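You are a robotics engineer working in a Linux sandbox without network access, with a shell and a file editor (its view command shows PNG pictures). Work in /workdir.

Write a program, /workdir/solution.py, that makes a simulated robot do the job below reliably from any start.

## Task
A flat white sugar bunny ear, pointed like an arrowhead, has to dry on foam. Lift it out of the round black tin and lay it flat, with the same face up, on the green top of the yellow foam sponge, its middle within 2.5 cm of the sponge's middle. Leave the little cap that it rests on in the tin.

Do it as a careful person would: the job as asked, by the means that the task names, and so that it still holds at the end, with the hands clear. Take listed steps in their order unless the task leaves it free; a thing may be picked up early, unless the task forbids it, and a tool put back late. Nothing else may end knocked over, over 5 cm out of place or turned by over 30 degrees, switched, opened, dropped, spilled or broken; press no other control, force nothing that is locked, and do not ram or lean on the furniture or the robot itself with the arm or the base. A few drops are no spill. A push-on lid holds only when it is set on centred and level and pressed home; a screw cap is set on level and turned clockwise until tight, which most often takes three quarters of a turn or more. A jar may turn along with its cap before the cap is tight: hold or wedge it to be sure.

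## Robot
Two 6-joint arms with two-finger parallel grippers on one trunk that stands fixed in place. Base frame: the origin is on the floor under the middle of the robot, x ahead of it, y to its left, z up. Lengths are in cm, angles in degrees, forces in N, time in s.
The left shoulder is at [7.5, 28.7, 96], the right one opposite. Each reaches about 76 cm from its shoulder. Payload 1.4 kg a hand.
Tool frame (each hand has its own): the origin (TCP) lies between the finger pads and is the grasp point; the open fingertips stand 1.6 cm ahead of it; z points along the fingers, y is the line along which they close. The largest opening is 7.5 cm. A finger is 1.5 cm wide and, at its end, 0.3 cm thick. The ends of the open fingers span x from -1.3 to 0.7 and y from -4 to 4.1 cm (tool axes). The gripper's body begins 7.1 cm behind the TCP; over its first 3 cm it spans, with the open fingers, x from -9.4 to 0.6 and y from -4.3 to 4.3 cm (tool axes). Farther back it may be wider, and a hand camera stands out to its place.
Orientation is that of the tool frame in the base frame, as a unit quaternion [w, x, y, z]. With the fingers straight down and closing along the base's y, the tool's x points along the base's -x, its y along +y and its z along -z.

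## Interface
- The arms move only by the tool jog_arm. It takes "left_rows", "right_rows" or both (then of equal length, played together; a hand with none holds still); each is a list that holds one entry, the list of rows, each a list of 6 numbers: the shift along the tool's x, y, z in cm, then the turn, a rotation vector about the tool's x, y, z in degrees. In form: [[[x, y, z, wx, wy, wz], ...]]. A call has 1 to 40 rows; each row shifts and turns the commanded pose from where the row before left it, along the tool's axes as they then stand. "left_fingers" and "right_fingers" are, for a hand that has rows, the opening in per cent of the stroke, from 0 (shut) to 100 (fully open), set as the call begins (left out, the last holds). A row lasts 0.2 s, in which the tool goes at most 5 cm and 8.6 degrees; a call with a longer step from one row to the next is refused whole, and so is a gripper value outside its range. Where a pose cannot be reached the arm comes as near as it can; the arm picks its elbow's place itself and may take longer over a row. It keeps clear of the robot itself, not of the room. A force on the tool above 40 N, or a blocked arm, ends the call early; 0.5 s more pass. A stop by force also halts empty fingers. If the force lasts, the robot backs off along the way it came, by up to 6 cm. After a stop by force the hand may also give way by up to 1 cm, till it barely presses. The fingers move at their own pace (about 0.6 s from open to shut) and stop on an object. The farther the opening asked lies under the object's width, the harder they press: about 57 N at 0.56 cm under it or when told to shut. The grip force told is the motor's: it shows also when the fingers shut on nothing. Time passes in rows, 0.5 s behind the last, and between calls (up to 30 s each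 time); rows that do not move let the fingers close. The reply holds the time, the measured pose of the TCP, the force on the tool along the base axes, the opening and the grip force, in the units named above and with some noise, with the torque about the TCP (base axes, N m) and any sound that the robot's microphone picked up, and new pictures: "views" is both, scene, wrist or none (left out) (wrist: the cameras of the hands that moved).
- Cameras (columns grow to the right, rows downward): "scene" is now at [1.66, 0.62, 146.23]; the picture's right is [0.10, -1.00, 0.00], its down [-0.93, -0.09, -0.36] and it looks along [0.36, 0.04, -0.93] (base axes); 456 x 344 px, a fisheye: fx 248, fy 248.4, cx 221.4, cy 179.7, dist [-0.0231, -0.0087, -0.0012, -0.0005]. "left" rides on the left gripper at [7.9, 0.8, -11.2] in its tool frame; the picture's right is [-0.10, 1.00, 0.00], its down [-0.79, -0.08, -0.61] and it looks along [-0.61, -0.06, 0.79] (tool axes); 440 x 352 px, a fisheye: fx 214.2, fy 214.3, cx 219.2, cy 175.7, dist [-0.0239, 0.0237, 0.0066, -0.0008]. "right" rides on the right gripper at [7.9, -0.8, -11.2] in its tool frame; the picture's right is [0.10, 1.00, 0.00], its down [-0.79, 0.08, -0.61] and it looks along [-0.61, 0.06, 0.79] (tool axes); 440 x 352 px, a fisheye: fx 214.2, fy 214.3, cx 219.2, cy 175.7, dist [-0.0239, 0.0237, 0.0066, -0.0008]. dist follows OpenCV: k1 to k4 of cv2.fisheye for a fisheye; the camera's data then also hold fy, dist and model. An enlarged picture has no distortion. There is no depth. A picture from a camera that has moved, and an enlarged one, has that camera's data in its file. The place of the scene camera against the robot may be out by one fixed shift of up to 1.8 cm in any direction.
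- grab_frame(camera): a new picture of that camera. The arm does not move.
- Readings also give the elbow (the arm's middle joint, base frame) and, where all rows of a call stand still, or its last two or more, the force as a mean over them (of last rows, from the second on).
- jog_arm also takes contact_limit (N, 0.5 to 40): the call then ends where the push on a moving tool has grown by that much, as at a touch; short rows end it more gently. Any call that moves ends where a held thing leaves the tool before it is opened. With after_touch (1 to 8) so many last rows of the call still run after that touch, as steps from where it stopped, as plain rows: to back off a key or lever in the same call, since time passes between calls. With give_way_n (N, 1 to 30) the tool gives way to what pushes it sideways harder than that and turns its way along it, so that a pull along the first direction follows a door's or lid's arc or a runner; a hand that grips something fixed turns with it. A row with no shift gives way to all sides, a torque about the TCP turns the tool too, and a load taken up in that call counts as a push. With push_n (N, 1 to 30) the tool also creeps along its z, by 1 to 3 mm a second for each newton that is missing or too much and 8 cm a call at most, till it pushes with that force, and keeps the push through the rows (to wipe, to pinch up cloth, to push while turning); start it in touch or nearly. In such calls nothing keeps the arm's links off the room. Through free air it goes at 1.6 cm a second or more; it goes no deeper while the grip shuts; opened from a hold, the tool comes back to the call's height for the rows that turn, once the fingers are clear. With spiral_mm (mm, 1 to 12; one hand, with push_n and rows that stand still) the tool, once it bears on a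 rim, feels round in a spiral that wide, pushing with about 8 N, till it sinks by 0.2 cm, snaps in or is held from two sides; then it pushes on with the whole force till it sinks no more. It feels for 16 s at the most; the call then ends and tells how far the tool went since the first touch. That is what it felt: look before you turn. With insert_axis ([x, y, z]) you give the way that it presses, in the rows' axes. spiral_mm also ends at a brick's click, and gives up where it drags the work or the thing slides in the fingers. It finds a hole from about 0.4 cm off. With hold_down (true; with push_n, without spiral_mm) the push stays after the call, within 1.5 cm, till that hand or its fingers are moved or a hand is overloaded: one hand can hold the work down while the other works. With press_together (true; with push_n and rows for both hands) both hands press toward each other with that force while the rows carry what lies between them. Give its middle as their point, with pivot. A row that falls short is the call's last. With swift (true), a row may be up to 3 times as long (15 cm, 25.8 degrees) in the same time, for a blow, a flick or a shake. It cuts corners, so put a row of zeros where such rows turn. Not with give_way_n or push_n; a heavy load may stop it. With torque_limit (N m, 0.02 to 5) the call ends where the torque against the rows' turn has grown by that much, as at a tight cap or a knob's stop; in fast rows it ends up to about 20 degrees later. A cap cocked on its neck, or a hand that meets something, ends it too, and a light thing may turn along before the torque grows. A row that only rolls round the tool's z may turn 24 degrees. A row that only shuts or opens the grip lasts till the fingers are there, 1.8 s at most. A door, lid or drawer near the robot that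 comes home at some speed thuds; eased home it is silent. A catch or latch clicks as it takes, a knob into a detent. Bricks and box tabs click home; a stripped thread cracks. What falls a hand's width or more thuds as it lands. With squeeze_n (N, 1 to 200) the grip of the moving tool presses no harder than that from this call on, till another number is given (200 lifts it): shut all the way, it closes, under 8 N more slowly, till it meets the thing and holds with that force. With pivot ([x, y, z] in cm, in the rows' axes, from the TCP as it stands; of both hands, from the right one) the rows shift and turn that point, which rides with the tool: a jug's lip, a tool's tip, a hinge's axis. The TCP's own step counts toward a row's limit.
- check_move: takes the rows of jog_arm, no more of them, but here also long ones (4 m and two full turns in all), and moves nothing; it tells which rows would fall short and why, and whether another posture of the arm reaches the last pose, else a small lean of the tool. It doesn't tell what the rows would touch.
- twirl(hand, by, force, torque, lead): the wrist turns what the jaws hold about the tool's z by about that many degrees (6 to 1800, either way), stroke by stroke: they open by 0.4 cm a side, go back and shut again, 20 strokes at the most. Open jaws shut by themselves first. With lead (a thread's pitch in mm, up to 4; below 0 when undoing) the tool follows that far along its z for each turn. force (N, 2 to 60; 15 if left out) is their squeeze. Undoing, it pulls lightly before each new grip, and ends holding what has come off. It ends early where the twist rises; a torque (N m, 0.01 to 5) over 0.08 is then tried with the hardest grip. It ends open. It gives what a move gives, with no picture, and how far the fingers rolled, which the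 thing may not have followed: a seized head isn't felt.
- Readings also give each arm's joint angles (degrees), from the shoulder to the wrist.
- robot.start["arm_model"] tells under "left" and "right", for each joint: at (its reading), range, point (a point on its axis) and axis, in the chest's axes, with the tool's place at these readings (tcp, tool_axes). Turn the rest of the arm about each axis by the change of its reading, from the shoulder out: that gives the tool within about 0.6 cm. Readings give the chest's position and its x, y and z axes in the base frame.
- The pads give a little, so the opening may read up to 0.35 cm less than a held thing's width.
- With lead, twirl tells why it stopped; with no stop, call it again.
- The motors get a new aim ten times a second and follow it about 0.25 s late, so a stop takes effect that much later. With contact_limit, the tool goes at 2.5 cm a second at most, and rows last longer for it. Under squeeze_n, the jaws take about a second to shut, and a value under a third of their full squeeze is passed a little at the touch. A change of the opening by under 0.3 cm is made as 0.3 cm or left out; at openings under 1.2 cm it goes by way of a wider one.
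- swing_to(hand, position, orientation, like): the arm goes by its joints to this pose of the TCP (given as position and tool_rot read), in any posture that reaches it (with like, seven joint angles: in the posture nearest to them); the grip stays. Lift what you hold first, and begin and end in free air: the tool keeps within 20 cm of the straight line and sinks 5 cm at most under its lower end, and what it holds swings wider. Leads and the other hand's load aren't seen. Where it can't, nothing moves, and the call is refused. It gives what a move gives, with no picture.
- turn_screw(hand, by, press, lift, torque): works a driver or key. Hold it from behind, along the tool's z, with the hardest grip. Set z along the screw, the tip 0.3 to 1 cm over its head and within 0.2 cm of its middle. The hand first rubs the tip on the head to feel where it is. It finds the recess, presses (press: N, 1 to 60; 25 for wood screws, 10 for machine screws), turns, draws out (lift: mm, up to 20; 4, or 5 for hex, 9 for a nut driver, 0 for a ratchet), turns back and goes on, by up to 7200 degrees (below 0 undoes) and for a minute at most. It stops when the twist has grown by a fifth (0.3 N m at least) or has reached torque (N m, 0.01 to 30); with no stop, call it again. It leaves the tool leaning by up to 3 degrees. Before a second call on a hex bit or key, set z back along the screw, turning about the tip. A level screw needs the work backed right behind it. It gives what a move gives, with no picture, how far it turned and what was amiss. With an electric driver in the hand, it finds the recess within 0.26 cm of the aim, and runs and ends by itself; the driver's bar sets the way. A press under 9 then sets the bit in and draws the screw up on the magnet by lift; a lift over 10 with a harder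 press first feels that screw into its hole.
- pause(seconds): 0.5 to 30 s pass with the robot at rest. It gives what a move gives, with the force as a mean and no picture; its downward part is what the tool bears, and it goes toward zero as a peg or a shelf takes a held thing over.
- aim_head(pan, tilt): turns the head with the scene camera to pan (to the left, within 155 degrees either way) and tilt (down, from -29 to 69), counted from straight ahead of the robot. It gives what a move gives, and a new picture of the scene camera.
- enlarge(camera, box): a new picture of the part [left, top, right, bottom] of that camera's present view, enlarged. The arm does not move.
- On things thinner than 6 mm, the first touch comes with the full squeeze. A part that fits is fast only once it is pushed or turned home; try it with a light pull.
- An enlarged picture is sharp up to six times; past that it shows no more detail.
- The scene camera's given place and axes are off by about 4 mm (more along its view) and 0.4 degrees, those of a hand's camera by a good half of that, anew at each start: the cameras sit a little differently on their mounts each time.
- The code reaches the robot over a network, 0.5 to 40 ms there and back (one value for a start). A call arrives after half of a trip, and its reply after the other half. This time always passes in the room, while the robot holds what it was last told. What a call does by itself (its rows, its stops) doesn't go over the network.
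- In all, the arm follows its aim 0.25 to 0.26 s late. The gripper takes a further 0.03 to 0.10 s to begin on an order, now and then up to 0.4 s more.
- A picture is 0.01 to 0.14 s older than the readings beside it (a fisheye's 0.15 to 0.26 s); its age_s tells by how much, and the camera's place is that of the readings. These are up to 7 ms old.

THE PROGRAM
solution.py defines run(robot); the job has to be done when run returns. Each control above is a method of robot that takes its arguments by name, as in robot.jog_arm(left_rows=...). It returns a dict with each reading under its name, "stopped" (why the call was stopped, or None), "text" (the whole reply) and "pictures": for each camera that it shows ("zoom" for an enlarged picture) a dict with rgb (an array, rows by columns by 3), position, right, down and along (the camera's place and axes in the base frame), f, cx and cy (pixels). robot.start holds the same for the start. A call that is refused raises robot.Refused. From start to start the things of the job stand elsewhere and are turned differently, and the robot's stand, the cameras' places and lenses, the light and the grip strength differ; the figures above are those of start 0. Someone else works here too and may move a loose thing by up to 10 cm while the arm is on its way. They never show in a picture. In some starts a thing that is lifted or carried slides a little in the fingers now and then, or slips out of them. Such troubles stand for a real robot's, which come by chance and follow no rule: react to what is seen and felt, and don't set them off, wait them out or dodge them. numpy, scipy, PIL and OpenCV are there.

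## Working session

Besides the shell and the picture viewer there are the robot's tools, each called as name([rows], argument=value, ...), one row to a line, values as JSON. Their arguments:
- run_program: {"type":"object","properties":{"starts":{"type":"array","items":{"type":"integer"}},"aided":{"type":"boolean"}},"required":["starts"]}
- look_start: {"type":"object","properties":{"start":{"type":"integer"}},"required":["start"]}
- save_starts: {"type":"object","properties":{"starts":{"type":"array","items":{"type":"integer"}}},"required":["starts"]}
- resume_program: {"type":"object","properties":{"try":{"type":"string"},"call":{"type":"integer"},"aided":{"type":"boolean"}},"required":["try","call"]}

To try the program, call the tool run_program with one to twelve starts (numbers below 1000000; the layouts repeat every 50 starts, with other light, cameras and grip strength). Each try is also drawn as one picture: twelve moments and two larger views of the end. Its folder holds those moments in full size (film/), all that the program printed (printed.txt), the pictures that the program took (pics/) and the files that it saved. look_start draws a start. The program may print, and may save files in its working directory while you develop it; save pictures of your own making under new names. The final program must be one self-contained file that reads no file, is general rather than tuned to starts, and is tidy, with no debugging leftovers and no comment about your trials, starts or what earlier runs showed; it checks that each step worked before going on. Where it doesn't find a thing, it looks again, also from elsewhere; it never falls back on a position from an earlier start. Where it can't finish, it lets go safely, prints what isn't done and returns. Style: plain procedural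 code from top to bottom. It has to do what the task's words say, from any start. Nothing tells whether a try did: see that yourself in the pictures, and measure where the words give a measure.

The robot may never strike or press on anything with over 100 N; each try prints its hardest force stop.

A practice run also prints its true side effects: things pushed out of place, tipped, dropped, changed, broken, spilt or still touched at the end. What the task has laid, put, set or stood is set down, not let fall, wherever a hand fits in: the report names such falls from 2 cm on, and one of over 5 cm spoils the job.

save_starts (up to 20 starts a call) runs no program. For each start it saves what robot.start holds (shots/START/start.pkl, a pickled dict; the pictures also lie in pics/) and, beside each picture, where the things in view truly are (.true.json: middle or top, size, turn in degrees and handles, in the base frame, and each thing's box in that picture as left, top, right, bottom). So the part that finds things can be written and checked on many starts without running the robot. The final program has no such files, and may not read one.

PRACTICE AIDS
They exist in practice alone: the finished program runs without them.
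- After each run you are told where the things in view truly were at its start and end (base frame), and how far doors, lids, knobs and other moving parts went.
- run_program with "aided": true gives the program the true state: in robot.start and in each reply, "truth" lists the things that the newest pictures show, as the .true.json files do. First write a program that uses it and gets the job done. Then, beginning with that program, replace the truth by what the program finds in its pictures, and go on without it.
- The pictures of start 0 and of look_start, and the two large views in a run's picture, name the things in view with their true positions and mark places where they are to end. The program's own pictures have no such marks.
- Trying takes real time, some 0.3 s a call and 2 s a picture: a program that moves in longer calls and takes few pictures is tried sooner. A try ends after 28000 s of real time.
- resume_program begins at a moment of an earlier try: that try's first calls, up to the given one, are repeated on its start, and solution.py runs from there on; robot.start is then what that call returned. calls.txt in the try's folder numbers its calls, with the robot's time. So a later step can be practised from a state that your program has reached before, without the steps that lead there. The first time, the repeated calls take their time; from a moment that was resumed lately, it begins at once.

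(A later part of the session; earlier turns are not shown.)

run_program(starts=[40,41,42,43,44,45,46,47,48,49], aided=false)

```text
start 40: the program ran to its end; ended at 65 s after 50 calls; force stops 0; side effects: none; picture: runs/070_start40/film.png
truly, at the start (base frame, cm): sugar bunny ear middle [51.0, -8.1, 77.7], turned 0.0 degrees; sponge middle [54.9, 20.4, 77.6]; cake tin middle [51.0, -8.1, 79.7], turned -90.0 degrees
truly, at the end (base frame, cm): sugar bunny ear middle [55.0, 20.1, 79.4], turned 80.0 degrees; sponge middle [54.9, 20.4, 77.6]
truly, parts that move: golden syrup bottle flip lid turns from 0 (shut) to 150 (open) degrees: -0 at the start, -0 to -0 on the way, -0 at the end
Done: the ear lies pink face up on the sponge, 0.3 cm from its middle.

start 41: the program ran to its end; ended at 251 s after 180 calls; force stops 0; side effects: ear on the floor; ear was dropped, not set down; picture: runs/070_start41/film.png
truly, at the start (base frame, cm): sugar bunny ear middle [61.0, -17.0, 77.7], turned 0.0 degrees; sponge middle [67.5, 10.5, 77.6]; cake tin middle [61.0, -17.0, 79.7], turned -90.0 degrees
truly, at the end (base frame, cm): sponge middle [67.5, 10.5, 77.6]
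truly, parts that move: golden syrup bottle flip lid turns from 0 (shut) to 150 (open) degrees: -0 at the start, -0 to -0 on the way, -0 at the end; turntable platter turns from 0 (shut) to 360 (open) degrees: 0 at the start, 0 to 0 on the way, 0 at the end
The right hand stopped early: stopped in row 15 (right hand): the held thing left the tool; the commanded pose is now the measured one
The fingers did not close on the ear alone.
The fingers did not close on the ear alone.
The right hand stopped early: stopped in row 17 (right hand): the held thing left the tool; the commanded pose is now the measured one
Not done: the ear, the tin or the sponge could not be found.

start 42: the program ran to its end; ended at 66 s after 50 calls; force stops 0; side effects: none; picture: runs/070_start42/film.png
truly, at the start (base frame, cm): sugar bunny ear middle [56.0, -14.8, 77.7], turned 0.0 degrees; sponge middle [45.6, 13.2, 77.6]; cake tin middle [56.0, -14.8, 79.7], turned -90.0 degrees; lid middle [56.0, -14.8, 76.9], turned -90.0 degrees
truly, at the end (base frame, cm): sugar bunny ear middle [45.5, 13.2, 79.4], turned -42.0 degrees; sponge middle [45.6, 13.2, 77.6]
truly, parts that move: golden syrup bottle flip lid turns from 0 (shut) to 150 (open) degrees: -0 at the start, -0 to -0 on the way, -0 at the end
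Done: the ear lies pink face up on the sponge, 0.1 cm from its middle.

start 43: the program ran to its end; ended at 67 s after 50 calls; force stops 0; side effects: none; picture: runs/070_start43/film.png
truly, at the start (base frame, cm): sugar bunny ear middle [51.6, -12.0, 77.7], turned 0.0 degrees; sponge middle [50.0, 9.0, 77.6]; cake tin middle [51.6, -12.0, 79.7], turned -90.0 degrees; lid middle [51.6, -12.0, 76.9], turned -90.0 degrees
truly, at the end (base frame, cm): sugar bunny ear middle [50.1, 9.2, 79.4], turned -49.0 degrees; sponge middle [50.0, 9.0, 77.6]
truly, parts that move: golden syrup bottle flip lid turns from 0 (shut) to 150 (open) degrees: -0 at the start, -0 to -0 on the way, -0 at the end
Done: the ear lies pink face up on the sponge, 0.4 cm from its middle.

start 44: the program ran to its end; ended at 71 s after 56 calls; force stops 0; side effects: none; picture: runs/070_start44/film.png
truly, at the start (base frame, cm): sugar bunny ear middle [55.3, -17.0, 77.7], turned 0.0 degrees; sponge middle [61.6, 20.1, 77.6]; cake tin middle [55.3, -17.0, 79.7], turned -90.0 degrees
truly, at the end (base frame, cm): sugar bunny ear middle [60.2, 18.3, 79.4], turned -39.0 degrees; sponge middle [61.9, 19.6, 77.6]
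truly, parts that move: golden syrup bottle flip lid turns from 0 (shut) to 150 (open) degrees: -0 at the start, -0 to -0 on the way, -0 at the end
Done: the ear lies pink face up on the sponge, 1.9 cm from its middle.

start 45: the program ran to its end; ended at 67 s after 50 calls; force stops 0; side effects: none; picture: runs/070_start45/film.png
truly, at the start (base frame, cm): sponge middle [53.7, 15.2, 77.6]; cake tin middle [56.0, -15.3, 79.7], turned -90.0 degrees
truly, at the end (base frame, cm): sugar bunny ear middle [53.7, 15.4, 79.4], turned -43.0 degrees; sponge middle [53.6, 15.1, 77.6]
truly, parts that move: golden syrup bottle flip lid turns from 0 (shut) to 150 (open) degrees: -0 at the start, -0 to -0 on the way, -0 at the end
Done: the ear lies pink face up on the sponge, 0.4 cm from its middle.

start 46: the program ran to its end; ended at 66 s after 51 calls; force stops 0; side effects: none; picture: runs/070_start46/film.png
truly, at the start (base frame, cm): sugar bunny ear middle [48.0, -17.0, 77.7], turned 0.0 degrees; sponge middle [40.7, 14.5, 77.6]; cake tin middle [48.0, -17.0, 79.7], turned -90.0 degrees; lid middle [48.0, -17.0, 76.9], turned -90.0 degrees
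truly, at the end (base frame, cm): sugar bunny ear middle [40.7, 14.7, 79.4], turned -38.0 degrees; sponge middle [40.7, 14.5, 77.6]; cake tin middle [48.0, -17.0, 79.7], turned -90.0 degrees; lid middle [47.4, -17.0, 76.9], turned -91.0 degrees
truly, parts that move: golden syrup bottle flip lid turns from 0 (shut) to 150 (open) degrees: -0 at the start, -0 to -0 on the way, -0 at the end
Done: the ear lies pink face up on the sponge, 0.2 cm from its middle.

start 47: the program ran to its end; ended at 71 s after 51 calls; force stops 0; side effects: none; picture: runs/070_start47/film.png
truly, at the start (base frame, cm): sugar bunny ear middle [56.0, -19.7, 77.7], turned 0.0 degrees; sponge middle [56.3, -2.3, 77.6]; cake tin middle [56.0, -19.7, 79.7], turned -90.0 degrees
truly, at the end (base frame, cm): sugar bunny ear middle [56.2, -2.4, 79.4], turned -59.0 degrees; sponge middle [56.3, -2.3, 77.6]; cake tin middle [56.0, -19.7, 79.7], turned -90.0 degrees; lid middle [55.6, -19.7, 76.9], turned -91.0 degrees
truly, parts that move: golden syrup bottle flip lid turns from 0 (shut) to 150 (open) degrees: -0 at the start, -0 to -0 on the way, -0 at the end
Done: the ear lies pink face up on the sponge, 0.1 cm from its middle.

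start 48: the program ran to its end; ended at 68 s after 55 calls; force stops 0; side effects: none; picture: runs/070_start48/film.png
truly, at the start (base frame, cm): sugar bunny ear middle [53.4, -7.0, 77.7], turned 0.0 degrees; sponge middle [56.5, 25.4, 77.6]; cake tin middle [53.4, -7.0, 79.7], turned -90.0 degrees; lid middle [53.4, -7.0, 76.9], turned -90.0 degrees
truly, at the end (base frame, cm): sugar bunny ear middle [56.4, 25.3, 79.4], turned 78.0 degrees; sponge middle [56.5, 25.4, 77.6]
truly, parts that move: golden syrup bottle flip lid turns from 0 (shut) to 150 (open) degrees: -0 at the start, -0 to -0 on the way, -0 at the end
Done: the ear lies pink face up on the sponge, 0.1 cm from its middle.

start 49: the program ran to its end; ended at 71 s after 54 calls; force stops 0; side effects: none; picture: runs/070_start49/film.png
truly, at the start (base frame, cm): sponge middle [53.2, 17.9, 77.6]
truly, at the end (base frame, cm): sugar bunny ear middle [53.1, 18.0, 79.4], turned -44.0 degrees; sponge middle [53.2, 17.9, 77.6]
truly, parts that move: golden syrup bottle flip lid turns from 0 (shut) to 150 (open) degrees: -0 at the start, -0 to -0 on the way, -0 at the end
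Done: the ear lies pink face up on the sponge, 0.2 cm from its middle.
```

```bash
cd /workdir; ls; ls runs | tail -15; wc -l solution.py; cat runs/070_start41/printed.txt; echo ----; cat runs/070_start44/printed.txt
```

```text
dev
pics
runs
shots
solution.py
start0
069_start1720
069_start1724
069_start1726
069_start1729
069_start1736
070_start40
070_start41
070_start42
070_start43
070_start44
070_start45
070_start46
070_start47
070_start48
070_start49
1093 solution.py
The right hand stopped early: stopped in row 15 (right hand): the held thing left the tool; the commanded pose is now the measured one
The fingers did not close on the ear alone.
The fingers did not close on the ear alone.
The right hand stopped early: stopped in row 17 (right hand): the held thing left the tool; the commanded pose is now the measured one
Not done: the ear, the tin or the sponge could not be found.
----
Done: the ear lies pink face up on the sponge, 1.9 cm from its middle.
```

View /workdir/runs/070_start41/film.png

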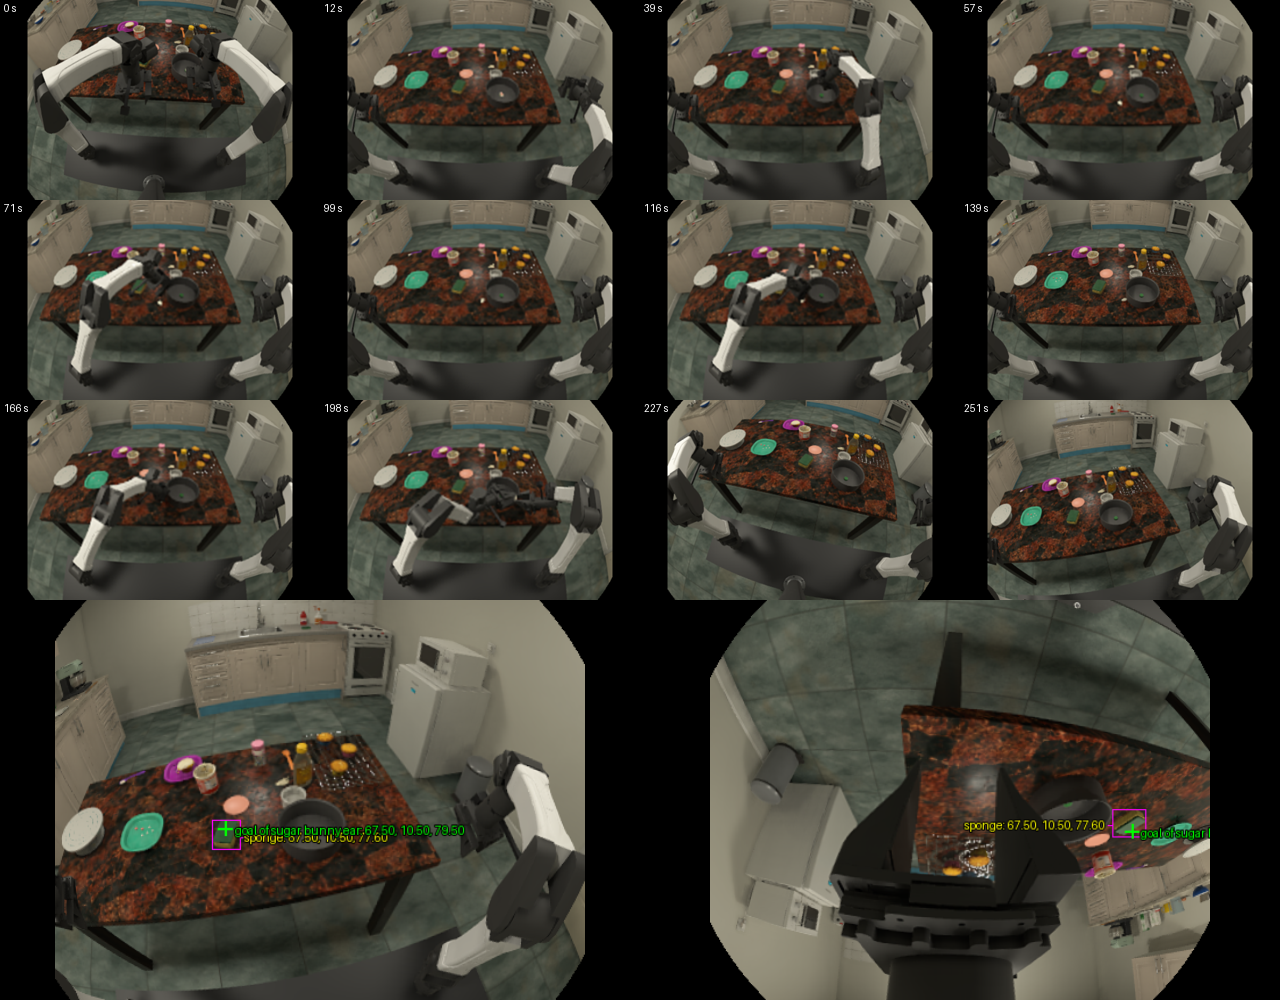

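```bash
cd /workdir; sed -n 1,420p dev/main.py
```

```text
"""Lift the sugar bunny ear off its cap in the tin and lay it on the sponge.

Lengths are in cm.  Places are given in the frame of the scene camera's map of
the table top; each hand finds its true pose in that map with its own camera.
The ear's pose is the middle of its underside (x, y, z), then its yaw, nose-up
pitch and roll in radians.
"""
import cv2
import numpy as np
from scipy.ndimage import map_coordinates
from scipy.optimize import least_squares
from scipy.spatial.transform import Rotation
np.set_printoptions(suppress=True, precision=2, linewidth=200)  # DBG

# The things of the job.
TABLE_Z = 76.0
RIM_Z, TIN_FLOOR_Z, CAP_TOP_Z = TABLE_Z + 7.5, TABLE_Z + 0.4, TABLE_Z + 1.5
TIN_RADIUS, TIN_WALL = 10.4, 0.6
SPONGE_SIZE, SPONGE_TOP_Z = np.array([9.0, 6.0]), TABLE_Z + 3.2
CAP_RADIUS, EAR_THICKNESS = 1.35, 0.4
EAR_TAPER = 0.295
EAR_RIM = (1.735, 1.045, 0.17)      # outlines: half length, half width, height above the underside
PINK_INSET = (1.23, 0.737, 0.4)

# How far each part of the ear's pose may stray from the guess, per pixel of misfit.
FAR_OFF = np.array([9, 9, 0.01, 3, 0.01, 0.01])
LYING = np.array([9, 9, 30, 3, 0.008, 0.008])
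HELD = np.array([9, 9, 30, 3, 0.1, 0.1])

# The gripper and the arm; points are in tool axes.
STROKE, FINGER_WIDTH, SQUEEZE = 7.5, 1.5, 4.0
DEEP, SHALLOW = 0.55, 0.0           # how far the fingertips aim past the ear: in the air, on a flat top
TIP = np.array([0.6, 0.0, 1.62])    # midway between the fingertips' corners on the camera's side
TIP_SPAN = 8.36                     # over the open fingers' backs, 0.8 cm behind their ends
HAND_BALLS = np.array(                # the hand as balls (x, y, z, radius), the camera first
    [(8.6, 0, -12.2, 2.1), (5.0, 0, -12.5, 1.2), (2.0, 0, -12.5, 1.2), (-4.4, 0, -12, 3.3)]
    + [(x, side * y, z, radius) for side in (-1, 1) for x, y, z, radius in (
        (-0.2, 2.2, 0.2, 0.7), (-1.0, 2.4, -2.3, 1.4), (-3.3, 2.6, -3.3, 1.2), (-1.3, 3.2, -5.8, 2.1),
        (-4.8, 3.2, -5.8, 2.1), (-8.3, 3.2, -6.6, 2.1), (-0.9, 2.8, -8.6, 1.6))])
WRIST, WRIST_LINK, UPPER_ARM, FOREARM = np.array([-4.4, 0, -16.67]), 7.37, 26.4, 25.2
BEND_LIMIT, ROLL_LIMIT = 102, 118

UP, FARTHEST_X = np.array([0.0, 0.0, 1.0]), 78
CARRY_Z, TAKER_TILT = RIM_Z + 3.5, np.radians(25)
MAP_CORNER, MAP_SHAPE, MAP_STEP = np.array([14.0, -56.0]), (600, 930), 0.12


# ---------------------------------------------------------------- cameras

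def camera_axes(pic):
    return np.array([pic['right'], pic['down'], pic['along']])


def stretch(pic, angle):
    return 1 + sum(k * angle ** (2 * i + 2) for i, k in enumerate(pic['dist']))


def project(pic, points):
    """Pixel columns and rows of points in space."""
    x, y, z = np.moveaxis((np.asarray(points) - pic['position']) @ camera_axes(pic).T, -1, 0)
    if 'dist' in pic:
        radius = np.maximum(np.hypot(x, y), 1e-9)
        angle = np.minimum(np.arctan2(radius, z), 1.5)
        scale = angle * stretch(pic, angle) / radius
    else:
        scale = 1 / np.maximum(z, 1e-3)
    return np.stack([pic['cx'] + pic['f'] * x * scale,
                     pic['cy'] + pic.get('fy', pic['f']) * y * scale], -1)


def on_level(pic, pixels, z):
    """Where the rays of pixels meet the level z."""
    flat = (np.asarray(pixels, float) - [pic['cx'], pic['cy']]) / [pic['f'], pic.get('fy', pic['f'])]
    if 'dist' in pic:
        radius = np.maximum(np.linalg.norm(flat, axis=-1, keepdims=True), 1e-9)
        flat *= np.tan(np.minimum(radius / stretch(pic, radius), 1.5)) / radius
    rays = np.concatenate([flat, np.ones_like(flat[..., :1])], -1) @ camera_axes(pic)
    return pic['position'] + rays * (z - pic['position'][2]) / np.minimum(rays[..., 2:], -1e-3)


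def sample(pic, points):
    """The picture's colours at a grid of points in space; black outside the picture."""
    pixels = np.clip(project(pic, points), -9, 9999).astype(np.float32)
    return cv2.remap(pic['rgb'], pixels[..., 0], pixels[..., 1], cv2.INTER_CUBIC)


def map_points(cells, z):
    xy = MAP_CORNER + MAP_STEP * np.asarray(cells, float)
    return np.concatenate([xy, np.full_like(xy[..., :1], z)], -1)


def map_grid(z):
    return map_points(np.stack(np.meshgrid(*map(np.arange, MAP_SHAPE)), -1), z)


def top_view(pics, z):
    """The pictures laid together on the level z, as seen from straight above."""
    points = map_grid(z)
    view, best = np.zeros(points.shape, np.uint8), np.zeros(points.shape[:2])
    for pic in pics:
        pixels = project(pic, points)
        inside = np.minimum(pixels, np.array(pic['rgb'].shape[1::-1]) - 1 - pixels).min(-1) - 1
        view[inside > best] = sample(pic, points)[inside > best]
        best = np.maximum(best, inside)
    return view


def enlarge_at(robot, camera, lens, point, half):
    """An enlarged picture about a point; lens is the camera's whole view as it now stands."""
    size = np.array(lens['rgb'].shape[1::-1])
    middle = np.clip(np.round(project(lens, point)), half, size - half)
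    box = [int(v) for v in (*(middle - half), *(middle + half))]
    return robot.enlarge(camera=camera, box=box)['pictures']['zoom']


# ---------------------------------------------------------------- finding the ear

def heading(yaw):
    return np.array([np.cos(yaw), np.sin(yaw), 0.0])


def turn_by(vector):
    return cv2.Rodrigues(np.array(vector, float))[0]


def apart(a, b):
    """The level distance between places."""
    return np.linalg.norm(a[..., :2] - b[..., :2], axis=-1)


def outline(pose, shape):
    """Points round the ear's rim or its pink inset."""
    length, width, height = shape
    t = np.linspace(0, 2 * np.pi, 72, endpoint=False)
    points = np.c_[length * np.cos(t), width * np.sin(t) * (1 - EAR_TAPER * np.cos(t)), 0 * t + height]
    return pose[:3] + Rotation.from_euler('ZYX', pose[3:] * [1, -1, 1]).apply(points)


def egg_guesses(pic, mask, shape, level):
    """Poses on a level that lay the shape over blobs of about its size, each with the blob's size."""
    mask = cv2.morphologyEx(mask.astype(np.uint8), cv2.MORPH_OPEN, np.ones((2, 2)))
    for contour in cv2.findContours(mask, cv2.RETR_LIST, cv2.CHAIN_APPROX_NONE)[0]:
        if len(contour) < 16:
            continue
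        edge = on_level(pic, contour[:, 0], level + shape[2])
        origin = edge.mean(0)
        ring = (edge - origin)[:, :2].astype(np.float32)
        area = cv2.contourArea(ring)
        size = np.sqrt(area / (np.pi * shape[0] * shape[1]))
        if not 0.62 < size < 1.55 or area < 0.85 * cv2.contourArea(cv2.convexHull(ring)):
            continue
        centre, _, angle = cv2.fitEllipse(ring)
        for yaw in np.radians(angle + np.array([90, 270])):
            middle = origin + [*centre, 0] + shape[0] * EAR_TAPER / 4 * heading(yaw)
            yield np.array([*middle[:2], level, yaw, 0, 0]), size


def pinkness(pic):
    rgb = cv2.GaussianBlur(pic['rgb'].astype(np.float32), (0, 0), 0.7)
    return (rgb[..., 0] - rgb[..., 1:].mean(-1)) / (rgb[..., 0] + 5)


def whiteness(pic):
    return np.log(cv2.GaussianBlur(pic['rgb'][..., 2].astype(np.float32), (0, 0), 0.7) + 15)


def read_off(image, pixels):
    return map_coordinates(image, [pixels[..., 1], pixels[..., 0]], order=1, mode='nearest', output=float)


def inset_edges(pic, pink, lines, tint):
    """Where each line across the inset's outline turns from pink to white (no pinker than tint), and if it does."""
    profile = read_off(pink, lines)
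    inner = profile[:, :8].mean(1)
    outer = np.minimum(np.median(profile[:, -12:], 1), profile[:, -12:].min(1) + 0.03)
    step = np.argmax(profile < ((inner + outer) / 2)[:, None], 1) - 0.5
    green = read_off(pic['rgb'][..., 1], lines)
    return step, (inner - outer > 0.05) & (outer < tint) & (green[:, 24:32].mean(1) > green[:, 9:17].mean(1))


def rim_edges(white, lines):
    """Where each line across the ear's rim darkens most sharply, and whether that is an edge."""
    profile = read_off(white, lines)
    fall = profile[:, :-8] - profile[:, 8:]
    return fall.argmax(1) + 4, fall.max(1) > 0.3


def fit_outline(pic, image, shape, pose, leeway):
    """Fit the rim or the inset, each part of pose held by its leeway; gives a 0..1 score and the pose."""
    first = pose
    tint = 0.38 if leeway is HELD else 0.27     # held on edge, the ear's white border looks warmer
    for _ in range(6):
        pixels = project(pic, outline(pose, shape))
        along = np.roll(pixels, -1, 0) - np.roll(pixels, 1, 0)
        normals = along[:, ::-1] * [1, -1] / np.maximum(np.linalg.norm(along, axis=1), 1e-6)[:, None]
        normals *= np.sign(np.sum(normals * (pixels - pixels.mean(0))))
        extent = np.sqrt(cv2.contourArea(pixels.astype(np.float32)))
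        stride = normals * max(0.0043 * extent, 0.35 if shape is EAR_RIM else 0)
        lines = pixels[:, None] + np.arange(-20, 21)[:, None] * stride[:, None]
        steps, found = rim_edges(image, lines) if shape is EAR_RIM else inset_edges(pic, image, lines, tint)
        edges = pixels + (steps[:, None] - 20) * stride
        if found.sum() < 20:
            return 0, pose

        def misses(trial):
            gaps = np.sum((project(pic, outline(trial, shape)) - edges) * normals, 1)
            return np.r_[gaps[found], (trial - first) / leeway]
        pose = least_squares(misses, pose, loss='soft_l1', f_scale=0.7, xtol=1e-5).x
    cm_per_pixel = np.linalg.norm(pose[:3] - pic['position']) / pic['f']
    near = max(0.7, (0.04 if shape is EAR_RIM else 0.025) / cm_per_pixel)
    return np.sum(np.abs(misses(pose)[:-6]) < near) / len(found), pose


def fit_ear(pic, shape, level, leeway):
    """The best fit of the ear's white rim or of its pink inset near a level: (score, pose)."""
    if shape is EAR_RIM:
        image = whiteness(pic)
        masks = (image > np.log(least) for least in (120, 90, 160, 65, 200, 235, 50))
    else:
        image, lit = pinkness(pic), pic['rgb'][..., 1:].min(-1) > 20
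        masks = ((image > least) & lit for least in (0.2, 0.15, 0.25, 0.11, 0.3, 0.08, 0.36))
    best_score, best = 0, None
    for mask in masks:
        for pose, size in egg_guesses(pic, mask, shape, level):
            if leeway is not FAR_OFF:
                pose[:3] = pic['position'] + (pose[:3] - pic['position']) / size
            score, pose = fit_outline(pic, image, shape, pose, leeway)
            if score > best_score and pose[0] < FARTHEST_X and abs(pose[2] - level) < 4:
                best_score, best = score, pose
        if best_score > 0.85:
            break
    return best_score, best


def shows_pink(pic, ear):
    """Whether the ear's upper face turns pinker along most of the inset's outline; glare leaves only a trace."""
    pink, inset = pinkness(pic), outline(ear, PINK_INSET)
    middle = inset.mean(0)
    inner, border = (project(pic, middle + (inset - middle) * k) for k in (0.8, 1.15))
    glare = np.median(read_off(pic['rgb'].min(-1), border)) > 252
    print('      pink', np.median(read_off(pink, inner) - read_off(pink, border)).round(3), glare)  # DBG
    return np.median(read_off(pink, inner) - read_off(pink, border)) > (0.01 if glare else 0.035)


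# ---------------------------------------------------------------- finding the rest

def greenness(pics, z):
    view = cv2.GaussianBlur(top_view(pics, z), (0, 0), 1.5).astype(np.float32)
    return (view[..., 1] - np.maximum(view[..., 0], view[..., 2])) / (view[..., 1] + 10)


def find_sponge(pics):
    """The middle of the sponge's green top and the yaw of its long side, or None."""
    green = greenness(pics, SPONGE_TOP_Z)
    best, best_miss = None, 2.5
    for least in (0.12, 0.18, 0.24):
        mask = cv2.morphologyEx((green > least).astype(np.uint8), cv2.MORPH_OPEN, np.ones((5, 5)))
        for contour in cv2.findContours(mask, cv2.RETR_EXTERNAL, cv2.CHAIN_APPROX_SIMPLE)[0]:
            centre, sides, angle = cv2.minAreaRect(contour)
            miss = np.abs(np.sort(sides)[::-1] * MAP_STEP - SPONGE_SIZE).sum()
            if miss < best_miss and cv2.contourArea(cv2.convexHull(contour)) > 0.8 * np.prod(sides):
                yaw = np.radians(angle + 90 * (sides[0] < sides[1]))
                best, best_miss = np.r_[map_points(centre, SPONGE_TOP_Z), yaw], miss
    return best


def find_tin(pics):
    """The middle of the tin's rim, or None: a circle of edges round a plain inside."""
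    shade = np.log(cv2.GaussianBlur(top_view(pics, RIM_Z)[..., 0].astype(np.float32), (0, 0), 1.0) + 10)
    dx, dy = cv2.Sobel(shade, -1, 1, 0) / 8, cv2.Sobel(shade, -1, 0, 1) / 8
    strength = dx ** 2 + dy ** 2 + 0.01 ** 2
    x, y = np.meshgrid(*[np.arange(-92, 93) * MAP_STEP] * 2)
    ring = np.abs(np.hypot(x, y) - TIN_RADIUS + 0.15) < 0.25
    disc = np.hypot(x, y) < TIN_RADIUS - 1
    angle = 2 * np.arctan2(y, x)
    edged = (cv2.filter2D((dx ** 2 - dy ** 2) / strength, -1, ring * np.cos(angle) / ring.sum())
             + cv2.filter2D(2 * dx * dy / strength, -1, ring * np.sin(angle) / ring.sum()))
    plain = cv2.filter2D((strength < 0.02 ** 2).astype(np.float32), -1, disc / disc.sum())
    near = map_grid(RIM_Z)[..., 0] < FARTHEST_X - TIN_RADIUS
    _, score, _, cell = cv2.minMaxLoc(edged * plain * near)
    print('      tin score', round(score, 2), np.sort((edged * plain)[apart(map_grid(0), map_points(cell, 0)) > 5])[-1].round(2))  # DBG
    return map_points(cell, RIM_Z) if score > 0.3 else None


def find_cap(pics, tin):
    """The middle of the green cap's top in the tin, or None."""
    level = CAP_TOP_Z - 0.3
    green = (greenness(pics, level) > 0.12) & (apart(map_grid(level), tin) < TIN_RADIUS - 0.3)
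    patch = cv2.dilate(green.astype(np.uint8), np.ones((19, 19)))
    count, labels = cv2.connectedComponents(patch)
    if count < 2:
        return None
    cells = np.argwhere(green & (labels == np.bincount(labels[green]).argmax()))[:, ::-1]
    centre, _ = cv2.minEnclosingCircle(cells.astype(np.float32))
    return map_points(centre, CAP_TOP_Z) if len(cells) * MAP_STEP ** 2 > 3 else None


def bare_spots(view):
    """Places where the table is bare for some way round: reddish grain and nothing green or pale."""
    red, green, blue = np.moveaxis(cv2.GaussianBlur(view.astype(np.float32), (0, 0), 3), -1, 0)
    grain = red > 1.35 * green + 3
    if not grain.any():
        return []
    other = (green > 1.15 * red + 3) | (blue > 2.2 * np.median(blue[grain]))
    reach = cv2.getStructuringElement(cv2.MORPH_ELLIPSE, (75, 75))
    table = cv2.morphologyEx(grain.astype(np.uint8), cv2.MORPH_CLOSE, reach)
    bare = cv2.erode(table * ~other, reach)
    return map_grid(TABLE_Z)[::16, ::16][bare[::16, ::16] > 0]


def grain_marks(view):
    points, marks = cv2.SIFT_create(contrastThreshold=0.01).detectAndCompute(view[..., 0].copy(), None)
    return np.array([point.pt for point in points]), marks


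# ---------------------------------------------------------------- knowing where a hand is

def tool_axes(yaw, tilt, cant=0):
    """Fingers closing across the heading yaw, leant from straight down: forward by tilt, sideways by cant."""
    (cy, ct), (sy, st) = np.cos([yaw, tilt]), np.sin([yaw, tilt])
    axes = np.array([[-cy * ct, -sy, cy * st], [-sy * ct, cy, sy * st], [-st, 0, -ct]])
    return turn_by(cant * heading(yaw)) @ axes


def read_pose(reply, name):
    w, x, y, z = reply[name + '_tool_rot']
    return np.array(reply[name + '_position'], float), Rotation.from_quat([x, y, z, w]).as_matrix()


def new_hand(start, name):
    """What is known of a hand; 'shift' and 'twist' at its wrist lead from its read pose to its true one."""
    position, axes = read_pose(start, name)
    lens = start['pictures'][name]
    pivot, shoulder = np.array(start['arm_model'][name]['point'][:2]) + start['chest position']
    return {'name': name, 'side': 1 if name == 'left' else -1,
            'pivot': np.array([*pivot[:2], shoulder[2]]), 'shoulder_out': apart(pivot, shoulder),
            'read': (position, axes), 'aim': (position, axes), 'width': STROKE, 'tried': [], 'bumps': 0,
            'shift': np.zeros(3), 'twist': np.zeros(3), 'frame': np.eye(3), 'tip': TIP, 'tip_seen': False,
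            'lens': lens, 'eye': axes.T @ (lens['position'] - position), 'eye_axes': camera_axes(lens) @ axes}


def bearing(hand, point):
    return np.arctan2(*(point - hand['pivot'])[1::-1])


def wrist_roll(hand, wrist, axes):
    across = heading(bearing(hand, wrist) + np.pi / 2) @ axes
    return np.arctan2(across[0], across[1])


def twist_at(hand, wrist, axes):
    """The twist as a turn in tool axes; it arises before the last joint, so it does not roll with the tool."""
    return turn_by(hand['twist'] @ turn_by([0, 0, wrist_roll(hand, wrist, axes)]))


def true_pose(hand):
    """The place of the fingertips and the tool's axes, in the frame that the hand works in."""
    position, axes = hand['read']
    wrist = position + axes @ WRIST + hand['shift']
    axes = axes @ twist_at(hand, wrist, axes)
    return (wrist + axes @ (hand['tip'] - WRIST)) @ hand['frame'], hand['frame'].T @ axes


def pose_to_read(hand, tip, axes):
    tip, axes = hand['frame'] @ tip, hand['frame'] @ axes
    wrist = tip + axes @ (WRIST - hand['tip'])
    rough = axes @ twist_at(hand, wrist, axes).T
    axes = axes @ twist_at(hand, wrist, rough).T
    return wrist - hand['shift'] - axes @ WRIST, axes


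def placed(hand, pic):
    """A hand camera's picture with the camera's true place and axes."""
    tip, axes = true_pose(hand)
    right, down, along = hand['eye_axes'] @ axes.T
    return dict(pic, position=tip + axes @ (hand['eye'] - hand['tip']), right=right, down=down, along=along)


def take_in(hand, pic):
    """Update the hand's read pose from its picture, whose data are finer than the readings."""
    axes = Rotation.from_matrix(camera_axes(pic).T @ hand['eye_axes']).as_matrix()
    hand['read'] = pic['position'] - axes @ hand['eye'], axes
    return placed(hand, pic)


def close_up(robot, hand, point, half=36):
    return take_in(hand, enlarge_at(robot, hand['name'], placed(hand, hand['lens']), point, half))


def locate_hand(robot, hand, scene):
    """Match the table's grain to the map to learn the hand's true pose; gives the picture or None."""
    pic = robot.grab_frame(camera=hand['name'])['pictures'][hand['name']]
    seen = take_in(hand, pic)
    cells, marks = grain_marks(top_view([seen], TABLE_Z))
    if len(cells) < 30:
        return None
    map_cells, map_marks = scene['grain']
    pairs = [(a.queryIdx, a.trainIdx) for a, b in cv2.BFMatcher().knnMatch(marks, map_marks, k=2)
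             if a.distance < 0.8 * b.distance]
    if len(pairs) < 30:
        print('      NOT located', len(pairs))  # DBG
        return None
    here, there = cells[[a for a, _ in pairs]], map_cells[[b for _, b in pairs]]
    agree = cv2.findHomography(here, there, cv2.RANSAC, 3)[1].ravel() > 0
    if agree.sum() < 30:
        print('      NOT located', len(pairs), agree.sum())  # DBG
        return None
    pixels, points = project(seen, map_points(here[agree], TABLE_Z)), map_points(there[agree], TABLE_Z)

    known = np.r_[hand['shift'], hand['twist']]
    leeway = np.repeat([0.5, 0.025], 3) * (0.7 if known.any() else 5)

    def misses(x):
        gaps = project(placed(dict(hand, shift=x[:3], twist=x[3:]), pic), points) - pixels
        return np.r_[gaps.ravel(), (x - known) / leeway]
    fit = least_squares(misses, known, loss='soft_l1', f_scale=0.5)
    if np.linalg.norm(fit.x[:3]) > 5 or np.linalg.norm(fit.x[3:]) > np.radians(14):
        print('      NOT located', fit.x)  # DBG
        return None
    hand.update(shift=fit.x[:3], twist=fit.x[3:])
```

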